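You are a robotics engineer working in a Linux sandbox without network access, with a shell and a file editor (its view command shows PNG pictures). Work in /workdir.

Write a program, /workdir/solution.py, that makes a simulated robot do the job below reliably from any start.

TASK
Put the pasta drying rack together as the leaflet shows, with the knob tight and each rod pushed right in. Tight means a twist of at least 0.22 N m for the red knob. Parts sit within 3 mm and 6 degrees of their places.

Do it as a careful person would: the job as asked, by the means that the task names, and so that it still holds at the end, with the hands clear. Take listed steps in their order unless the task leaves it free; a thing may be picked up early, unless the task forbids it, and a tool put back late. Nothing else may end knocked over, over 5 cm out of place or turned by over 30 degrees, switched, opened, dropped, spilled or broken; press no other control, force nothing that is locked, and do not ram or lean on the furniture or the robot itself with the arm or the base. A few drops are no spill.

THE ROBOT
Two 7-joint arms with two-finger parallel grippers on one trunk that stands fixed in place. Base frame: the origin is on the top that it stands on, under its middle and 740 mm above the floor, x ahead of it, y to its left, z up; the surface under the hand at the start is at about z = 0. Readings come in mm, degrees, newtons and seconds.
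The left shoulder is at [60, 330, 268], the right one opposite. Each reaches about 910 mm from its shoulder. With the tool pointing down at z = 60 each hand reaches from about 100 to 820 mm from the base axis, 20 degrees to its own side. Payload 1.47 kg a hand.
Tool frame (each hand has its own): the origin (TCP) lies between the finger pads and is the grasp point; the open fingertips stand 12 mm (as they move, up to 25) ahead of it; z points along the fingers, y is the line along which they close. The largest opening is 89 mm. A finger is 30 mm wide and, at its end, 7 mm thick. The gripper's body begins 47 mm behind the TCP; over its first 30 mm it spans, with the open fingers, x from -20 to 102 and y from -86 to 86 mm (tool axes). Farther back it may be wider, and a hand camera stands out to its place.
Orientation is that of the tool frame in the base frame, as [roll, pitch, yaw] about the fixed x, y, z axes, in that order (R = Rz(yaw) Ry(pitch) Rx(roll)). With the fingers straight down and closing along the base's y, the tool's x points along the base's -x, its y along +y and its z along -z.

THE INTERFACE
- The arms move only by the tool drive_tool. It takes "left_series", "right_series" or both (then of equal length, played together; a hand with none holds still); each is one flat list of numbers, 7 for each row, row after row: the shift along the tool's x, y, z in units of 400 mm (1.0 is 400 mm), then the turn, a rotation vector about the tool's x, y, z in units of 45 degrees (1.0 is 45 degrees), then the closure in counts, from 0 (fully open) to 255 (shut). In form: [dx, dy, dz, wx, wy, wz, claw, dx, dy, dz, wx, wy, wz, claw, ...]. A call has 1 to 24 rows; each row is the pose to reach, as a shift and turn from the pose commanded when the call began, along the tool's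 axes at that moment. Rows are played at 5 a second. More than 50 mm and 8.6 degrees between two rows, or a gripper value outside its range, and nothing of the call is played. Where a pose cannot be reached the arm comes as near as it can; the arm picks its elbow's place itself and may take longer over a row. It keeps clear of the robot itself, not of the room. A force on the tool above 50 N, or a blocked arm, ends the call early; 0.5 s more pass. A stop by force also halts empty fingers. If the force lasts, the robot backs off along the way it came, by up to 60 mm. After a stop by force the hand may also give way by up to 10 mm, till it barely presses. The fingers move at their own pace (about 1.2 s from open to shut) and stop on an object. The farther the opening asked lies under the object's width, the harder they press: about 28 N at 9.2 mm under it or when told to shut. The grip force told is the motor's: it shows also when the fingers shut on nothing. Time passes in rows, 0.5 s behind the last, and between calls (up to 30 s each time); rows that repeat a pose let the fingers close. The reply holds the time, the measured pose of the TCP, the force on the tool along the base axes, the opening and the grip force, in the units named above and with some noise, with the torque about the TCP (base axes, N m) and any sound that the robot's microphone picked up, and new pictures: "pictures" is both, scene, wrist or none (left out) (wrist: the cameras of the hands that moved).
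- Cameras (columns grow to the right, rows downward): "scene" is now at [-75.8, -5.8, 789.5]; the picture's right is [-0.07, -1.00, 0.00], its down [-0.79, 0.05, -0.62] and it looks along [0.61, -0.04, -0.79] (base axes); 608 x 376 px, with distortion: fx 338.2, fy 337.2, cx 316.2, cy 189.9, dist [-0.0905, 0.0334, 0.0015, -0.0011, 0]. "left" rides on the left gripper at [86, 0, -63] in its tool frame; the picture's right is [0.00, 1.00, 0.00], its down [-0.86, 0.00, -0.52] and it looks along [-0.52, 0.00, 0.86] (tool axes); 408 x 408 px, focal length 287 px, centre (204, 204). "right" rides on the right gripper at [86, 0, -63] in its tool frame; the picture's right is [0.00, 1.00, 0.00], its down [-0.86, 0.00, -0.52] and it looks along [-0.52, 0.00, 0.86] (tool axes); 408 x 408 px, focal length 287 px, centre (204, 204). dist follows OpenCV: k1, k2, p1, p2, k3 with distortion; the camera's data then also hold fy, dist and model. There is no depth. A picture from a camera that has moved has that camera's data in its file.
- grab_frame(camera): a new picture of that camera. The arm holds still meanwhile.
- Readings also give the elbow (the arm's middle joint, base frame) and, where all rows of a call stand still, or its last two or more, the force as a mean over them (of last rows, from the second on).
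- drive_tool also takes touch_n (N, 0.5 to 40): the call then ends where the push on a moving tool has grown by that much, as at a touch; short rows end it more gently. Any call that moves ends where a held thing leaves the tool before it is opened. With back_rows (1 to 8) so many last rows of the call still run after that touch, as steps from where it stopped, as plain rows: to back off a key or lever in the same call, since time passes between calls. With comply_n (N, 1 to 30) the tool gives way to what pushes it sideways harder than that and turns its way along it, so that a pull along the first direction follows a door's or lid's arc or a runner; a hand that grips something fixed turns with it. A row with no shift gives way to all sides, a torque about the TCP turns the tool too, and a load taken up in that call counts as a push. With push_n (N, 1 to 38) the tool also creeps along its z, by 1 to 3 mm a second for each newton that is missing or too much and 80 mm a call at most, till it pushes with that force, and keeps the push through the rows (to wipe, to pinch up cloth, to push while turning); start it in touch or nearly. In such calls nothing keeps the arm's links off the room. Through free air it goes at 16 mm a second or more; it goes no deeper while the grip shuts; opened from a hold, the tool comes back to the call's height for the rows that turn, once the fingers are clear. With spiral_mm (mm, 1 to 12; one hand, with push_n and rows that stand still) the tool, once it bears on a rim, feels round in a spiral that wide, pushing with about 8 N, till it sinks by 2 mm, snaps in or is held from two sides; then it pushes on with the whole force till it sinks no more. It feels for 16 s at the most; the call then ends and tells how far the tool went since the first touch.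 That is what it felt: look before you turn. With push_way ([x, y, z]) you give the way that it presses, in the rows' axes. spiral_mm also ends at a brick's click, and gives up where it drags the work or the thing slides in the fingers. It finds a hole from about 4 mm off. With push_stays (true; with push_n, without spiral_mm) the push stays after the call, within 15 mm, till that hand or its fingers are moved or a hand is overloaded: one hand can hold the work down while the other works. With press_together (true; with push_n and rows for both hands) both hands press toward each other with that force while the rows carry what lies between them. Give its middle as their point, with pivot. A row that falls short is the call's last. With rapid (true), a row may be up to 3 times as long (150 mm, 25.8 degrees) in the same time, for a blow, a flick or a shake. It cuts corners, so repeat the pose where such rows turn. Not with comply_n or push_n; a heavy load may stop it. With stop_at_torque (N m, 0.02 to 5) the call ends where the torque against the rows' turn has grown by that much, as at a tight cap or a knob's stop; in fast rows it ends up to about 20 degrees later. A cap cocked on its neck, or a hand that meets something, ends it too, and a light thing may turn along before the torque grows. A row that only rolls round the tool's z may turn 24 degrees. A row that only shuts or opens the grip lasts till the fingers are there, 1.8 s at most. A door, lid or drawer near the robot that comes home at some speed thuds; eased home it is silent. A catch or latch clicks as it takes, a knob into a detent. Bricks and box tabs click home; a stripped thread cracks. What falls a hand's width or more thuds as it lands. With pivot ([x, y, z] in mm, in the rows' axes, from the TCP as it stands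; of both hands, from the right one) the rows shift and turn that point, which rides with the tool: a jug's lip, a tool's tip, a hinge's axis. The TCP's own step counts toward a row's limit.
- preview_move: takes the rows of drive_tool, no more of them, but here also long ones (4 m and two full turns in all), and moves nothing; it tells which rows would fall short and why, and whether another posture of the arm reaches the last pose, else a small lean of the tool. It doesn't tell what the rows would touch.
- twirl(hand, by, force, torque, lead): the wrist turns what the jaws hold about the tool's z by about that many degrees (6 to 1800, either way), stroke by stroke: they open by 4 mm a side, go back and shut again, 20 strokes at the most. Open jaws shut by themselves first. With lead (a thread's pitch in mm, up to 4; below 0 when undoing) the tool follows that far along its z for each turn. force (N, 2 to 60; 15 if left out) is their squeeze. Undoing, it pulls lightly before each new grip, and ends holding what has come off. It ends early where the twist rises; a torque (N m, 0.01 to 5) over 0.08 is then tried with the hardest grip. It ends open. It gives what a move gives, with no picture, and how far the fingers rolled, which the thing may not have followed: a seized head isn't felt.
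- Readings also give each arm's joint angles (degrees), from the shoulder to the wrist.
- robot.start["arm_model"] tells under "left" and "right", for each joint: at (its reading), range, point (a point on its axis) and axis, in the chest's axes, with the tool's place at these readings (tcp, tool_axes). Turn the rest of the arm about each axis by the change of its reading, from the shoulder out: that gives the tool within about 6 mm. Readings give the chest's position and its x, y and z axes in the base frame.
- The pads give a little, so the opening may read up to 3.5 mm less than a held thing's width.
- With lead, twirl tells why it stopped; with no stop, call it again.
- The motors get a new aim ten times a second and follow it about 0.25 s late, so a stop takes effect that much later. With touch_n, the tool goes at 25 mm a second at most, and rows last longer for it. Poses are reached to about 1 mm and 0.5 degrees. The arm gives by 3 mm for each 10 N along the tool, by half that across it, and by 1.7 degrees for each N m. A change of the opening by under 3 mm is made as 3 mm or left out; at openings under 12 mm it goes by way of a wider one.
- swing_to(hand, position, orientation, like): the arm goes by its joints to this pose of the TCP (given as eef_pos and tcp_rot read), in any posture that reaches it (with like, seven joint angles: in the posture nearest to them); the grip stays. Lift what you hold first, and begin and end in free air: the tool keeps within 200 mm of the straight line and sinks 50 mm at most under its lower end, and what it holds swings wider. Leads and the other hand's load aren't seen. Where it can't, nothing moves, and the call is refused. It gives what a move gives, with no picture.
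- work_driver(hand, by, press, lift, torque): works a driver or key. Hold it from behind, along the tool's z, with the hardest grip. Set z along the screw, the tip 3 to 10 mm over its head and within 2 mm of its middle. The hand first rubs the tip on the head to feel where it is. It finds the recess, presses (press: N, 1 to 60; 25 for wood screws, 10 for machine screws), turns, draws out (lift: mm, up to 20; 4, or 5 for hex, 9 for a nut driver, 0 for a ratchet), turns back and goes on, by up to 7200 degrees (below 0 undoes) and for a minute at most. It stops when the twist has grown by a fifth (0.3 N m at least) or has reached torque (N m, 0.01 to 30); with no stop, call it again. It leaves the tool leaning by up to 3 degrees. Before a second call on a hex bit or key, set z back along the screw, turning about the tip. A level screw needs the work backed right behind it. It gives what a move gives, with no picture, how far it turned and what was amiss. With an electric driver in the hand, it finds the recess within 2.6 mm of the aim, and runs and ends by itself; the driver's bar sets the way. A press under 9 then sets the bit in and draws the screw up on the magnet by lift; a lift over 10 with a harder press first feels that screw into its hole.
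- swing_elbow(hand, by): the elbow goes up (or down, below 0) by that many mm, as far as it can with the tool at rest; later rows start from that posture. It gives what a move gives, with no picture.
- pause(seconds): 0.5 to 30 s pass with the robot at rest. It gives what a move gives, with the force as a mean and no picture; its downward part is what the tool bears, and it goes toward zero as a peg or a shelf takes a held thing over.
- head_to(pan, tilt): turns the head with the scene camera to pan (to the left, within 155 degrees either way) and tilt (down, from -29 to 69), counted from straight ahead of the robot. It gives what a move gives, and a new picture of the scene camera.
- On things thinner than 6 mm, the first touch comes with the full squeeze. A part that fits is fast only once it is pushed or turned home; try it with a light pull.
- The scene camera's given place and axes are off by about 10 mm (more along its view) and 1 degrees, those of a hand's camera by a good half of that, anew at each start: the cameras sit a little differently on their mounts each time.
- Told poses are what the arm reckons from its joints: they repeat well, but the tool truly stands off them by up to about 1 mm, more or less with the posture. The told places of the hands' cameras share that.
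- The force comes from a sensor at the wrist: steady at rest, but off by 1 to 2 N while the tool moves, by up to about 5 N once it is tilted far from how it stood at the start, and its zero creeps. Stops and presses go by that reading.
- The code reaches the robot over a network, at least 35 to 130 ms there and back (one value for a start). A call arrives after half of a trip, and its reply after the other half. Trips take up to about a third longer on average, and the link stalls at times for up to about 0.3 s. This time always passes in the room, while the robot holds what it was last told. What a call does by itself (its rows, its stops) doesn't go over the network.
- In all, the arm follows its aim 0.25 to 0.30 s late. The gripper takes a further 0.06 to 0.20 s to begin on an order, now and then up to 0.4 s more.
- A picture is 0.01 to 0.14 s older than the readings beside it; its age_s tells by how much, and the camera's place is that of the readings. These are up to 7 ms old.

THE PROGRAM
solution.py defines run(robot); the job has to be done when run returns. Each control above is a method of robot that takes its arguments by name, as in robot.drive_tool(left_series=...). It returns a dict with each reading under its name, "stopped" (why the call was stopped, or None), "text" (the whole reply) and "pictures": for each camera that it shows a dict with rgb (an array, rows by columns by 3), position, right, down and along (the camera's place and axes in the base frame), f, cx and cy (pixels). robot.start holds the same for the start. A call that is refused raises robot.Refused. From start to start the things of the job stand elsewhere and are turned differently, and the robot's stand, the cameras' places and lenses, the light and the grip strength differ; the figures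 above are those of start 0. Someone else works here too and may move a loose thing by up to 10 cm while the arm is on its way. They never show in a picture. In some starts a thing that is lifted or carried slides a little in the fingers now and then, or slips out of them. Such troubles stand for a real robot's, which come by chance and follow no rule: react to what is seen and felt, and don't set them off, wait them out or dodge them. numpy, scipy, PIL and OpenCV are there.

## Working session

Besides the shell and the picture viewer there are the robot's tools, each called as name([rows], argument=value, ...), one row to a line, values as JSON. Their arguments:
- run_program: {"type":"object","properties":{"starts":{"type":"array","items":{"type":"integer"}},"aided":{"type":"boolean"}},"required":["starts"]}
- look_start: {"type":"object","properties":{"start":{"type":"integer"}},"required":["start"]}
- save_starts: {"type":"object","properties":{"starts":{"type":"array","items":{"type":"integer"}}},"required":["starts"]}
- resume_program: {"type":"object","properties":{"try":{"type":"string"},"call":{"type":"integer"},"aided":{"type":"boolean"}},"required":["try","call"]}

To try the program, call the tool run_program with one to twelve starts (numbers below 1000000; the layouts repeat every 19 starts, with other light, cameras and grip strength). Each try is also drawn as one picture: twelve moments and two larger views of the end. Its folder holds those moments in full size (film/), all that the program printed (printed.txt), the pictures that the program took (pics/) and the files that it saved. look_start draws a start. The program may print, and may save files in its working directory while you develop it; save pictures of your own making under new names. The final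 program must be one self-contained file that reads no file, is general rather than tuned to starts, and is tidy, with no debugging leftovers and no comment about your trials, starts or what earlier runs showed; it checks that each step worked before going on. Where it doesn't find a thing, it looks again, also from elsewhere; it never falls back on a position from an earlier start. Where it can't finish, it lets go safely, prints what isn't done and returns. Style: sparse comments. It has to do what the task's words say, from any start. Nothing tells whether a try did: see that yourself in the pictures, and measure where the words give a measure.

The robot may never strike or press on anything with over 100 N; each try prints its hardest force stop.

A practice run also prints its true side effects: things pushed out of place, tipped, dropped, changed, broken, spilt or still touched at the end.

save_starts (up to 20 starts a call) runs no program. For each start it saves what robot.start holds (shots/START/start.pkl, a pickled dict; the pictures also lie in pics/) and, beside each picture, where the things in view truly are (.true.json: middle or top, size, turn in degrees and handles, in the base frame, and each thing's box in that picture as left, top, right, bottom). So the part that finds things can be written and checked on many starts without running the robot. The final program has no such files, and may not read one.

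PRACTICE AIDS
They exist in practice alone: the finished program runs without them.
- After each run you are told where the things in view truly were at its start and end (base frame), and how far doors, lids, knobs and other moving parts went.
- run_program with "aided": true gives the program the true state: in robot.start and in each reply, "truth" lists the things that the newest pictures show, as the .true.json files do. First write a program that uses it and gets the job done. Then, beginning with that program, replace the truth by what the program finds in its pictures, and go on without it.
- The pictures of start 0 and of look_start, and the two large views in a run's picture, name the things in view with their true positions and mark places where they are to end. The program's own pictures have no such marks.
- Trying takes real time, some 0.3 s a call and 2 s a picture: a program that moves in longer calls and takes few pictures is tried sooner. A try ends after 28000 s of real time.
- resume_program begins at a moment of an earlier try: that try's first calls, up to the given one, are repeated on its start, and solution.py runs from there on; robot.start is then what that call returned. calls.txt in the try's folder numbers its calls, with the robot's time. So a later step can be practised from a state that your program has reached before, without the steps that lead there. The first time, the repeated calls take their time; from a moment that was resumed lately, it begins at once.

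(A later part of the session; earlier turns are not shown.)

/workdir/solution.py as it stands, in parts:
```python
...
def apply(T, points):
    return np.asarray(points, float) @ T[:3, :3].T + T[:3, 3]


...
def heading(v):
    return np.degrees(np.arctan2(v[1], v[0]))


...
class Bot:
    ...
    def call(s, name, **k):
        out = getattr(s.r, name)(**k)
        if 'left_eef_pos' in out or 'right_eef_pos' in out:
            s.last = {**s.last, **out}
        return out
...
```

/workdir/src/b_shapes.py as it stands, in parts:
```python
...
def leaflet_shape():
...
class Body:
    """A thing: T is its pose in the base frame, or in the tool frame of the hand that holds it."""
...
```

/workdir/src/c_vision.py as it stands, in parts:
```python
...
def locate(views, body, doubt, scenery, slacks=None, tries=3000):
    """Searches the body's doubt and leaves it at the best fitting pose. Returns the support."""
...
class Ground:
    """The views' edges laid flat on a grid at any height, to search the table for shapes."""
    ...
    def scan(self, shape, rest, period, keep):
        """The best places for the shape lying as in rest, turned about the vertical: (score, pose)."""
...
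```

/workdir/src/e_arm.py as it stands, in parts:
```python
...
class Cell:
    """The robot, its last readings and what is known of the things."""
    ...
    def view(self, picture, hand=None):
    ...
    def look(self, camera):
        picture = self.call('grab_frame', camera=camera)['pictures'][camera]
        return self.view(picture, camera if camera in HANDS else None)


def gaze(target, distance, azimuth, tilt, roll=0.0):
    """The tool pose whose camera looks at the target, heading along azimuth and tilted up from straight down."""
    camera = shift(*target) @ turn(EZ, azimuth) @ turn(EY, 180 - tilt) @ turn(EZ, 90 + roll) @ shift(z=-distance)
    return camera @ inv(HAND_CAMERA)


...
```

```bash
cd /workdir && cat > dev/rec.py <<'EOF'

# ---- development recorder
import pickle as _pk, time as _time
np.set_printoptions(precision=2, suppress=True, linewidth=200)
_view = Cell.view
_count = [0]
def _rec_view(self, picture, hand=None):
    v = _view(self, picture, hand)
    v.number = _count[0]; _count[0] += 1
    _pk.dump(dict(picture=picture, hand=hand, state={k: x for k, x in self.state.items() if k not in ('pictures', 'text')}, mounts=dict(self.mounts),
                  bodies=[(b.name, b.T, b.hand) for b in self.bodies]), open(f'v{v.number:03d}.pkl', 'wb'))
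    return v
Cell.view = _rec_view
_swing = Arm.swing
def _rec_swing(self, goal):
    _swing(self, goal)
    if np.abs(self.q - goal).max() > 3: print('SWING OFF', self.hand, self.q, goal)
Arm.swing = _rec_swing
EOF
cat > dev/t2.py <<'EOF'
def run(robot):
    c = Cell(robot)
    v = c.view(c.call('head_to', pan=0, tilt=57)['pictures']['scene'])
    b = Body('leaflet', leaflet_shape()); res = []
    for sc, T in Ground([v], (350, 0), 500, 8, []).scan(b.shape, np.eye(4), 360, 4):
        b.T = T; res.append((locate([v], b, [12, 12, 1, .1, .1, 2], [], [(8, 1)], 600), b.T))
    s, b.T = max(res, key=lambda r: r[0]); print(s, b.T[:3, 3]); c.bodies.append(b)
    h0 = heading(b.T[:3, 0])
    tr = {t['name']: t for t in robot.start['truth']}
    foot = np.array(tr['notched foot']['centre'])
    def vantage(h, target, dist, azs, tilts):
        t0 = _time.time()
        cand = [(gaze(target, dist, a, t), abs(a - azs[0]) / 40 + abs(t - tilts[0]) / 15) for a in azs for t in tilts]
        try:
            k = c.arms[h].go([[T] for T, _ in cand], [x for _, x in cand], margin=25)
        except Failed as e:
            print(h, 'FAILED', e); return
        print(h, k, c.arms[h].q, round(_time.time() - t0, 1), c.state['t']); c.look(h)
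    def near(a): return [h0 + a + d for d in (0, 20, -20, 45, -45)]
    vantage('left', apply(b.T, (210, 300, 0)), 400, near(0), (15, 30, 45))
    vantage('right', apply(b.T, (230, -300, 0)), 400, near(0), (15, 30, 45))
    for h, k in (('right', 1), ('left', -1)):
        vantage(h, apply(b.T, (210, 0, 0)), 380, near(0), (20, 35, 50))
        vantage(h, foot, 270, near(-180 * k), (30, 15, 45))
        vantage(h, foot, 220, near(-270 * k), (45, 30, 55))
        if h == 'right': vantage(h, apply(b.T, (-70, 0, 120)), 400, near(-180), (50, 40))
        vantage(h, apply(b.T, (220, -300 * k, 20)), 300, near(-180 * k), (20, 35, 5))
EOF
cat src/[a-e]_*.py dev/rec.py dev/t2.py > solution.py
```

```text
(no output)
```

run_program(starts=[13,1], aided=true)

```text
start 13: the program ran to its end; ended at 34 s after 23 calls; force stops 0; side effects: none; picture: runs/006_start13/film.png
truly, at the start (base frame, mm): notched foot middle [465.0, -29.0, 12.0], turned -112.0 degrees; arched foot middle [614.0, -348.0, 22.0], turned 135.0 degrees; rack post middle [654.0, -281.0, 35.0], turned -135.0 degrees; pale hub middle [875.0, -304.0, 29.0], turned 1.0 degrees; drying rod middle [381.0, 229.0, 27.0], turned 45.0 degrees; drying rod middle [354.0, 202.0, 27.0], turned 45.0 degrees; drying rod middle [327.0, 175.0, 27.0], turned 45.0 degrees; drying rod middle [300.0, 148.0, 27.0], turned 45.0 degrees; red collar middle [686.0, -3.0, 14.0], turned -87.0 degrees; dark hub middle [727.0, -228.0, 29.0], turned 135.0 degrees; drying rod middle [273.0, 122.0, 27.0], turned 45.0 degrees; drying rod middle [246.0, 95.0, 27.0], turned 45.0 degrees; drying rod middle [219.0, 68.0, 27.0], turned 45.0 degrees; drying rod middle [192.0, 41.0, 27.0], turned 45.0 degrees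; brass washer middle [819.0, -199.0, 19.0], turned 135.0 degrees; red knob middle [755.0, -136.0, 26.0], turned 135.0 degrees
truly, at the end (base frame, mm): notched foot middle [465.0, -29.0, 12.0], turned -112.0 degrees; arched foot middle [614.0, -348.0, 22.0], turned 135.0 degrees; rack post middle [654.0, -281.0, 35.0], turned -135.0 degrees; pale hub middle [875.0, -304.0, 29.0], turned 1.0 degrees; drying rod middle [381.0, 229.0, 27.0], turned 45.0 degrees; drying rod middle [354.0, 202.0, 27.0], turned 45.0 degrees; drying rod middle [327.0, 175.0, 27.0], turned 45.0 degrees; drying rod middle [300.0, 148.0, 27.0], turned 45.0 degrees; red collar middle [686.0, -3.0, 14.0], turned -87.0 degrees; dark hub middle [727.0, -228.0, 29.0], turned 135.0 degrees; drying rod middle [273.0, 122.0, 27.0], turned 45.0 degrees; drying rod middle [246.0, 95.0, 27.0], turned 45.0 degrees; drying rod middle [219.0, 68.0, 27.0], turned 45.0 degrees; drying rod middle [192.0, 41.0, 27.0], turned 45.0 degrees; brass washer middle [819.0, -199.0, 19.0], turned 135.0 degrees; red knob middle [755.0, -136.0, 26.0], turned 135.0 degrees
0.8574028186631755 [ 314.26 -194.44    0.18]
left 0 [  49.9  -40.4  -14.4  139.1    6.4   83.7 -102.1] 1.8 4.0
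SWING OFF right [ 35.4  15.8 -43.5  92.8  10.4  76.7 130.8] [ 38.1   16.33 -46.67  93.02  11.23  76.69 130.12]
right 1 [ 35.4  15.8 -43.5  92.8  10.4  76.7 130.8] 4.0 10.3
right 3 [ 41.6   1.9  -9.5 105.1  -5.   83.1 153.5] 1.6 12.8
right 0 [ 34.9  17.6   2.  102.7  -0.4  58.5  -2.6] 3.0 17.5
right 0 [ 32.4  17.   -7.7 112.9  19.2  55.2  63.7] 1.4 19.8
right 0 [ 31.7   5.4   1.6  89.5  -2.3 103.8  -6.8] 1.5 22.0
right 0 [ 19.4  28.6 -20.6  83.4  18.9  61.9 -45.8] 1.2 23.9
left 0 [ 35.4  18.7  11.1  85.6   8.   77.1 -96.2] 1.4 26.0
left 0 [ 45.   17.7  -9.2 102.7   1.9  59.4  75. ] 3.0 30.3
left 6 [ 48.8   5.9 -12.4 131.7  17.3  32.1 132.4] 1.4 32.3
left 0 [ 34.6 -40.2   0.7 153.3 -11.2  64.1  79.7] 1.4 34.2

start 1: the program ran to its end; ended at 32 s after 24 calls; force stops 0; side effects: none; picture: runs/006_start1/film.png
truly, at the start (base frame, mm): notched foot middle [556.0, 123.0, 12.0], turned 179.0 degrees; arched foot middle [388.0, -280.0, 22.0], turned 90.0 degrees; rack post middle [464.0, -261.0, 35.0], turned -180.0 degrees; pale hub middle [539.0, -394.0, 29.0], turned -5.0 degrees; drying rod middle [660.0, 313.0, 27.0], turned 2.0 degrees; drying rod middle [622.0, 312.0, 27.0], turned 2.0 degrees; drying rod middle [584.0, 310.0, 27.0], turned 2.0 degrees; drying rod middle [546.0, 309.0, 27.0], turned 2.0 degrees; red collar middle [490.0, -86.0, 18.0], turned -114.0 degrees; dark hub middle [553.0, -275.0, 29.0], turned 90.0 degrees; drying rod middle [508.0, 307.0, 27.0], turned 2.0 degrees; drying rod middle [470.0, 306.0, 27.0], turned 2.0 degrees; drying rod middle [432.0, 305.0, 27.0], turned 2.0 degrees; drying rod middle [394.0, 303.0, 27.0], turned 2.0 degrees; brass washer middle [638.0, -320.0, 19.0], turned 90.0 degrees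; red knob middle [659.0, -193.0, 26.0], turned 0.0 degrees
truly, at the end (base frame, mm): notched foot middle [556.0, 123.0, 12.0], turned 179.0 degrees; arched foot middle [388.0, -280.0, 22.0], turned 90.0 degrees; rack post middle [464.0, -261.0, 35.0], turned -180.0 degrees; pale hub middle [539.0, -394.0, 29.0], turned -5.0 degrees; drying rod middle [660.0, 313.0, 27.0], turned 2.0 degrees; drying rod middle [622.0, 312.0, 27.0], turned 2.0 degrees; drying rod middle [584.0, 310.0, 27.0], turned 2.0 degrees; drying rod middle [546.0, 309.0, 27.0], turned 2.0 degrees; red collar middle [490.0, -86.0, 18.0], turned -114.0 degrees; dark hub middle [553.0, -275.0, 29.0], turned 90.0 degrees; drying rod middle [508.0, 307.0, 27.0], turned 2.0 degrees; drying rod middle [470.0, 306.0, 27.0], turned 2.0 degrees; drying rod middle [432.0, 305.0, 27.0], turned 2.0 degrees; drying rod middle [394.0, 303.0, 27.0], turned 2.0 degrees; brass washer middle [638.0, -320.0, 19.0], turned 90.0 degrees; red knob middle [659.0, -193.0, 26.0], turned 0.0 degrees
0.8195197471636239 [318.54  16.81   0.09]
left 3 [  28.3    3.   -29.6  100.2    7.    92.7 -160.8] 1.7 3.9
right 0 [ 125.2  -51.6  -81.6   86.9  -41.1  111.1 -140.5] 1.2 5.8
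SWING OFF right [  86.9  -13.4  -50.7   83.8  -11.5   99.8 -146.4] [  90.78  -14.76  -52.98   83.73  -13.18  100.03 -145.3 ]
SWING OFF right [  53.7   21.7  -20.7   80.7   13.4   88.7 -149.4] [  56.36   22.08  -24.37   80.56   14.74   88.96 -150.1 ]
SWING OFF right [  53.7   21.7  -20.7   80.7   13.4   88.7 -149.4] [  56.36   22.08  -24.37   80.56   14.74   88.96 -150.1 ]
right 0 [  53.7   21.7  -20.7   80.7   13.4   88.7 -149.4] 2.5 9.1
right 1 [52.1 34.2 -9.3 80.6 -7.  54.  46.9] 3.3 13.9
right 0 [ 47.   33.  -14.5  91.8  25.   50.6 108.9] 1.4 16.1
SWING OFF right [ 36.2  26.3   0.2  61.4  10.9 107.5  36.9] [ 38.53  26.27  -3.47  61.53  12.46 107.67  35.98]
right 0 [ 36.2  26.3   0.2  61.4  10.9 107.5  36.9] 1.6 18.7
right 0 [ 18.1   2.1 -12.1 118.7  -0.6  48.1   5.3] 1.4 20.9
left 0 [  43.1   15.5  -10.7   88.1    8.9   86.3 -147.5] 0.9 22.4
left 0 [23.4 23.3 -3.1 94.4  0.7 61.3 21.6] 2.6 26.6
left 0 [ 20.9  14.2  -8.7 118.3  21.5  46.3  89.1] 1.4 28.9
left 0 [ 11.6  -1.2 -10.6 122.6  -1.   47.5   3. ] 1.8 31.6
```

```bash
cd /workdir && ls -la . src dev runs && wc -l src/*.py dev/*.py
```

```text
.:
total 84
drwxr-xr-x  8 agent agent  4096 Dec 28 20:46 .
drwxr-xr-x 22 root  root   4096 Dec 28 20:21 ..
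drwxr-xr-x  2 agent agent  4096 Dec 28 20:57 dev
drwxr-xr-x  2 agent agent  4096 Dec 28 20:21 pics
drwxr-xr-x  8 agent agent  4096 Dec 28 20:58 runs
drwxr-xr-x 21 agent agent  4096 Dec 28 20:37 shots
-rw-r--r--  1 agent agent 48431 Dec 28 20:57 solution.py
drwxr-xr-x  2 agent agent  4096 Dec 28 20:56 src
drwxr-xr-x  3 agent agent  4096 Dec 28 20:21 start0

dev:
total 64
drwxr-xr-x 2 agent agent 4096 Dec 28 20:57 .
drwxr-xr-x 8 agent agent 4096 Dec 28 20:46 ..
-rw-r--r-- 1 agent agent 2820 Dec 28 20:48 armfit.py
-rw-r--r-- 1 agent agent 2581 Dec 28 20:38 base.py
-rw-r--r-- 1 agent agent 7254 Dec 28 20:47 eng.py
-rw-r--r-- 1 agent agent 3200 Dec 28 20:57 leaf.pkl
-rw-r--r-- 1 agent agent 1512 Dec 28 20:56 lib.py
-rw-r--r-- 1 agent agent 5285 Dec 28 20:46 measure.py
-rw-r--r-- 1 agent agent 1806 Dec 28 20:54 ov.py
-rw-r--r-- 1 agent agent  746 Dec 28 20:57 rec.py
-rw-r--r-- 1 agent agent  708 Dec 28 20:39 sheet.py
-rw-r--r-- 1 agent agent 2029 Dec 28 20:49 t1.py
-rw-r--r-- 1 agent agent 1635 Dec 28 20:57 t2.py
-rw-r--r-- 1 agent agent  738 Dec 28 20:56 t_leaf.py

runs:
total 32
drwxr-xr-x 8 agent agent 4096 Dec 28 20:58 .
drwxr-xr-x 8 agent agent 4096 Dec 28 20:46 ..
drwxr-xr-x 4 agent agent 4096 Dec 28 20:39 002_start0
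drwxr-xr-x 4 agent agent 4096 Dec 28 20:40 003_start0
drwxr-xr-x 4 agent agent 4096 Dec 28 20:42 004_start2
drwxr-xr-x 4 agent agent 4096 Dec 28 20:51 005_start2
drwxr-xr-x 4 agent agent 4096 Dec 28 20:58 006_start1
drwxr-xr-x 4 agent agent 4096 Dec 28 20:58 006_start13

src:
total 68
drwxr-xr-x 2 agent agent  4096 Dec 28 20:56 .
drwxr-xr-x 8 agent agent  4096 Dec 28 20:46 ..
-rw-r--r-- 1 agent agent  1822 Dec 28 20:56 a_geom.py
-rw-r--r-- 1 agent agent 10205 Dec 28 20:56 b_shapes.py
-rw-r--r-- 1 agent agent 17305 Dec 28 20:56 c_vision.py
-rw-r--r-- 1 agent agent  4198 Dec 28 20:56 d_chain.py
-rw-r--r-- 1 agent agent 12520 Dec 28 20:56 e_arm.py
   86 src/a_geom.py
  245 src/b_shapes.py
  308 src/c_vision.py
   85 src/d_chain.py
  268 src/e_arm.py
   42 dev/armfit.py
   51 dev/base.py
  125 dev/eng.py
   25 dev/lib.py
   80 dev/measure.py
   25 dev/ov.py
   18 dev/rec.py
   12 dev/sheet.py
   33 dev/t1.py
   27 dev/t2.py
   14 dev/t_leaf.py
 1444 total
```

```bash
cd /workdir && cat src/a_geom.py src/b_shapes.py
```

```text
"""Assembles the pasta drying rack: feet, post, hubs, collar, washer, knob, then eight rods."""
import cv2
import numpy as np
from scipy.sparse.csgraph import dijkstra
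from scipy.spatial import cKDTree
from scipy.spatial.transform import Rotation

EX, EY, EZ = np.eye(3)
HANDS = ('left', 'right')


class Failed(Exception):
    """A step could not be done."""


# ---------------------------------------------------------------- poses (4 x 4, mm and degrees)

def unit(v):
    return np.asarray(v, float) / np.linalg.norm(v)


def shift(x=0.0, y=0.0, z=0.0):
    T = np.eye(4)
    T[:3, 3] = x, y, z
    return T


def turn(axis, angle):
    T = np.eye(4)
    T[:3, :3] = cv2.Rodrigues(np.radians(angle) * np.asarray(axis, float))[0]
    return T


def pose(R, p):
    T = np.eye(4)
    T[:3, :3], T[:3, 3] = R, p
    return T


def inv(T):
    return pose(T[:3, :3].T, -T[:3, :3].T @ T[:3, 3])


def apply(T, points):
    return np.asarray(points, float) @ T[:3, :3].T + T[:3, 3]


def rotvec(R):
    return Rotation.from_matrix(R[:3, :3]).as_rotvec(degrees=True)


def nudge(T, d):
    """T shifted by d[:3] and turned about its own origin by d[3:], in the outer axes."""
    return pose(turn(d[3:], 1)[:3, :3] @ T[:3, :3], T[:3, 3] + d[:3])


def gap(A, B):
    """The nudge that takes B to A."""
    return np.r_[A[:3, 3] - B[:3, 3], rotvec(A[:3, :3] @ B[:3, :3].T)]


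def apart(A, B):
    d = gap(A, B)
    return np.linalg.norm(d[:3]), np.linalg.norm(d[3:])


def between(A, B, s):
    return nudge(A, s * gap(B, A))


def heading(v):
    return np.degrees(np.arctan2(v[1], v[0]))


def lean(T):
    return np.degrees(np.arccos(np.clip(T[2, 2], -1, 1)))


def wrap(angle, period=360):
    return (angle + period / 2) % period - period / 2


def upright(x, y, z, yaw=0.0):
    return shift(x, y, z) @ turn(EZ, yaw)


# ---------------------------------------------------------------- the parts' shapes

TRAY_Z = 10.0
FOOT_H, POST_SEAT, POST_SHOULDER, SHAFT_TOP, STUD_TOP = 24.0, 23.0, 160.0, 251.3, 267.5
HUB_R, HUB_H, BORE_Z, COLLAR_H, WASHER_H, ROD_HALF = 36.0, 38.0, 14.0, 16.0, 2.5, 75.0
KNOB_HEAD = [(10.5, 9.5), (16, 15.5), (17, 25), (13.5, 30), (6, 32)]


class Shape:
    """Edges to look for, convex solids that hide things, and surface points to keep clear of."""

    def __init__(self):
        self.edges, self.drums, self.rounds, self.solids, self.skin = [], [], [], [], []

    def line(self, a, b, weight=1.0, spacing=4.0):
        a, b = np.array(a, float), np.array(b, float)
        n = max(3, round(np.linalg.norm(b - a) / spacing))
        along = ((np.arange(n) + 1) / (n + 1))[:, None]
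        self.edges.append((a + along * (b - a), np.tile(unit(b - a), (n, 1)), np.full(n, weight)))

    def loop(self, corners, weight=1.0, spacing=4.0):
        for a, b in zip(np.roll(corners, 1, 0), corners):
            self.line(a, b, weight, spacing)

    def square(self, half, z, weight=1.0):
        self.loop([(half, half, z), (-half, half, z), (-half, -half, z), (half, -half, z)], weight, 2.4)

    def ring(self, radius, T, weight=1.0, n=32):
        out = circle(n)
        self.edges.append((apply(T, out * radius), np.cross(EZ, out) @ T[:3, :3].T, np.full(n, weight)))

    def prism(self, outline, y0, y1, spacing=5.0):
        """A convex outline in x and z, drawn out along y."""
        outline = np.array(outline, float)
        sides = np.roll(outline, -1, 0) - outline
        normals = np.c_[sides[:, 1], -sides[:, 0]] / np.linalg.norm(sides, axis=1)[:, None]
        normals *= np.sign(((outline - outline.mean(0)) * normals).sum(1))[:, None]
        faces = np.c_[normals[:, 0], np.zeros(len(sides)), normals[:, 1], (normals * outline).sum(1)]
        self.solids.append(np.r_[faces, [[0, 1, 0, y1], [0, -1, 0, -y0]]])
        for corner, side in zip(outline, sides):
            for x, z in np.linspace(corner, corner + side, int(np.linalg.norm(side) / spacing) + 1, False):
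                self.skin += [(x, y, z) for y in np.linspace(y0, y1, int((y1 - y0) / spacing) + 2)]

    def box(self, xs, ys, zs):
        self.prism([(xs[0], zs[0]), (xs[1], zs[0]), (xs[1], zs[1]), (xs[0], zs[1])], *ys)

    def drum(self, radius, z0, z1, weight=1.0, top=None):
        """A cylinder, or a cone if its top radius differs."""
        top = radius if top is None else top
        slope = (top - radius) / (z1 - z0)
        faces = np.c_[circle(16)[:, :2], np.full(16, -slope), np.full(16, 0.985 * radius - slope * z0)]
        self.solids.append(np.r_[faces / np.hypot(1, slope), [[0, 0, 1, z1], [0, 0, -1, -z0]]])
        for r, z in np.linspace((radius, z0), (top, z1), int((z1 - z0) / 6) + 2):
            self.skin += list(circle(int(r) + 3) * r + z * EZ)
        for r in np.arange(top - 6, 0, -6):
            self.skin += list(circle(int(r) + 3) * r + z1 * EZ)
        if weight:
            self.drums.append((radius, z0, z1, weight))

    def rounded(self, profile, n):
        """A smooth convex body of revolution: only its outline shows."""
        self.rounds.append((np.concatenate([circle(40) * r + z * EZ for r, z in profile]), n))
        for (r0, z0), (r1, z1) in zip(profile, profile[1:]):
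            self.drum(r0, z0, z1, 0, r1)

    def samples(self, eye):
        """Points, directions, weights and edge numbers of all edges, as seen from the eye."""
        edges = list(self.edges)
        for radius, z0, z1, weight in self.drums:
            reach = np.hypot(*eye[:2])
            if reach > radius:
                z = np.linspace(z0, z1, max(3, round((z1 - z0) / 4)) + 2)[1:-1]
                for sign in (1, -1):
                    a = np.arctan2(eye[1], eye[0]) + sign * np.arccos(radius / reach)
                    points = np.c_[np.tile([radius * np.cos(a), radius * np.sin(a)], (len(z), 1)), z]
                    edges.append((points, np.tile(EZ, (len(z), 1)), np.full(len(z), weight)))
        edges += [outline(points, eye, n) for points, n in self.rounds]
        number = np.concatenate([np.full(len(e[2]), k) for k, e in enumerate(edges)])
        return (*(np.concatenate(column) for column in zip(*edges)), number)

    def hides(self, points, eye, shrink=0.35):
        hidden = np.zeros(len(points), bool)
        for faces in self.solids:
            a = points @ faces[:, :3].T - faces[:, 3] + shrink
            b = faces[:, :3] @ eye - faces[:, 3] + shrink
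            cross = a / (a - b + 1e-12)
            enter = np.where(a > 0, np.where(b > 0, 2, cross), 0).max(1)
            hidden |= enter < np.where((a <= 0) & (b > 0), cross, 1).min(1)
        return hidden

    def done(self):
        self.skin = np.array(self.skin)
        self.middle = (self.skin.min(0) + self.skin.max(0)) / 2
        self.radius = np.linalg.norm(self.skin - self.middle, axis=1).max()
        return self


def circle(n):
    a = np.arange(n) * 2 * np.pi / n
    return np.c_[np.cos(a), np.sin(a), np.zeros(n)]


def outline(points, eye, n):
    """Evenly spread samples of a convex body's outline."""
    rays = points - eye
    rays /= np.linalg.norm(rays, axis=1)[:, None]
    flat = rays @ np.linalg.svd(rays.mean(0)[None])[2].T
    flat = flat[:, 1:] / np.abs(flat[:, :1])
    hull = cv2.convexHull(1e3 * flat.astype(np.float32), returnPoints=False)[:, 0]
    hull = np.r_[hull, hull[0]]
    length = np.r_[0, np.cumsum(np.minimum(np.linalg.norm(np.diff(flat[hull], axis=0), axis=1), 0.4))]
    at = (np.arange(n) + 0.5) * length[-1] / n
    k = np.searchsorted(length, at) - 1
    a, b = points[hull[k]], points[hull[k + 1]]
    share = ((at - length[k]) / (length[k + 1] - length[k]))[:, None]
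    return a + share * (b - a), (b - a) / np.linalg.norm(b - a, axis=1)[:, None], np.ones(n)


def foot_shape(notch_up):
    s = Shape()
    notch = [(23, 24), (23, 12), (-23, 12), (-23, 24)] if notch_up else []
    arch = [] if notch_up else [(-23, 0), (-23, 12), (23, 12), (23, 0)]
    side = [(-110, 0), *arch, (110, 0), (110, 14), (85, 24), *notch, (-85, 24), (-110, 14)]
    for (x0, z0), (x1, z1) in zip(np.roll(side, 1, 0), side):
        for y in (-22, 22):
            s.line((x0, y, z0), (x1, y, z1), 0.3 if z0 == z1 == 0 else 1.0, 6)
        s.line((x1, -22, z1), (x1, 22, z1), 0.3 if z1 == 0 or abs(x1) == 85 else 1.0, 5)
    s.square(8.22, 12 if notch_up else 24)
    for k in (1, -1):
        s.prism([(23 * k, 0), (110 * k, 0), (110 * k, 14), (85 * k, 24), (23 * k, 24)], -22, 22)
    s.box((-25, 25), (-22, 22), (0, 12) if notch_up else (12, 24))
    return s.done()


def post_shape():
    s = Shape()
    for z0, z1, end in ((0, POST_SEAT, 0), (POST_SHOULDER, SHAFT_TOP, SHAFT_TOP)):
        for x, y in ((1, 1), (-1, 1), (-1, -1), (1, -1)):
            s.line((7.6 * x, 7.6 * y, z0), (7.6 * x, 7.6 * y, z1))
        s.square(7.6, end)
    s.box((-7.6, 7.6), (-7.6, 7.6), (0, SHAFT_TOP))
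    s.ring(16, shift(z=POST_SEAT))
    s.ring(16, shift(z=POST_SHOULDER))
    s.drum(16, POST_SEAT, POST_SEAT + 9)
    s.drum(16, POST_SEAT + 8, POST_SEAT + 18, 0, 13)
    s.drum(13.1, POST_SEAT + 17, POST_SHOULDER - 17)
    s.drum(13, POST_SHOULDER - 18, POST_SHOULDER - 8, 0, 16)
    s.drum(16, POST_SHOULDER - 9, POST_SHOULDER)
    s.drum(3.5, SHAFT_TOP - 1, STUD_TOP - 1)
    s.ring(2.6, shift(z=STUD_TOP), 0.5, 12)
    return s.done()


def hub_shape(first_bore):
    s = Shape()
    s.ring(HUB_R, shift(), 0.4, 48)
    s.ring(HUB_R, shift(z=25.9), 1.0, 48)
    s.ring(17, shift(z=25.9), 0.3)
    s.ring(17, shift(z=HUB_H))
    s.square(8.15, HUB_H)
    s.drum(HUB_R, 0, 25.9)
    s.drum(17, 25, HUB_H)
    for k in range(4):
        s.ring(5.15, turn(EZ, first_bore + 90 * k) @ shift(HUB_R - 0.2, 0, BORE_Z) @ turn(EY, 90), 1.0, 16)
    return s.done()


def collar_shape():
    s = Shape()
    s.ring(16.9, shift(), 0.5)
    s.ring(16.9, shift(z=COLLAR_H))
    s.square(8.3, COLLAR_H)
    s.square(8.3, 0)
    s.drum(16.9, 0, COLLAR_H)
    return s.done()


def washer_shape():
    s = Shape()
    for z in (0, WASHER_H):
        s.ring(17, shift(z=z), 1.0 if z else 0.5, 40)
        s.ring(4.1, shift(z=z), 1.0, 16)
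    s.drum(17, 0, WASHER_H, 0)
    return s.done()


def knob_shape():
    s = Shape()
    s.ring(11.2, shift(), 1.0, 24)
    s.drum(11, 0, 7)
    s.drum(10, 6, 11, 0)
    s.rounded(KNOB_HEAD, 48)
    return s.done()


def rod_shape():
    s = Shape()
    s.rounded([(3.5, -ROD_HALF), (5, 2.5 - ROD_HALF), (5, ROD_HALF - 2.5), (3.5, ROD_HALF)], 80)
    return s.done()


def tray_shape(length, width):
    s = Shape()
    x, y = length / 2, width / 2
    for k in (1, -1):
        s.line((k * x, 12 - y, TRAY_Z), (k * x, y - 12, TRAY_Z), 1.0, 12)
        s.line((12 - x, k * y, TRAY_Z), (x - 12, k * y, TRAY_Z), 1.0, 12)
    s.prism([(-x, 0), (x, 0), (x, TRAY_Z), (-x, TRAY_Z)], -y, y, 10)
    return s.done()


def leaflet_shape():
    s = Shape()
    s.loop([(0, 215, 1), (0, -215, 1), (-155, -215, 255), (-155, 215, 255)], 1.0, 16)
    s.loop([(0, 215, 2), (-195, 215, 2), (-195, -215, 2), (0, -215, 2)], 1.0, 16)
    s.prism([(0, 0), (-155, 255), (-158, 253), (-4, 0)], -215, 215, 10)
    s.prism([(0, 0), (0, 2), (-195, 2), (-195, 0)], -215, 215, 30)
    return s.done()


def finger_tip(width):
    """How far the fingertips stand ahead of the TCP at this opening."""
    return float(np.interp(width, [0, 19, 37, 54, 72, 89], [24.6, 25.2, 24.7, 22.5, 18.6, 12.7]))


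def finger_shape(width):
    s = Shape()
    tip = finger_tip(width)
    for half, inner, outer, back, front in ((16, 0, 7.5, 50, -0.3), (13, 4, 14.5, 50, 13), (16, 0, 24, 90, 44)):
        for k in (1, -1):
            ys = sorted([k * (width / 2 + inner), k * (width / 2 + outer)])
            s.prism([(-half, tip - back), (half, tip - back), (half, tip - front), (-half, tip - front)], *ys, 50)
    return s.done()


class Body:
    """A thing: T is its pose in the base frame, or in the tool frame of the hand that holds it."""

    def __init__(self, name, shape, T=None):
        self.name, self.shape, self.T, self.hand = name, shape, T, None

    def at(self, tools):
        return self.T if self.hand is None else tools[self.hand] @ self.T
```

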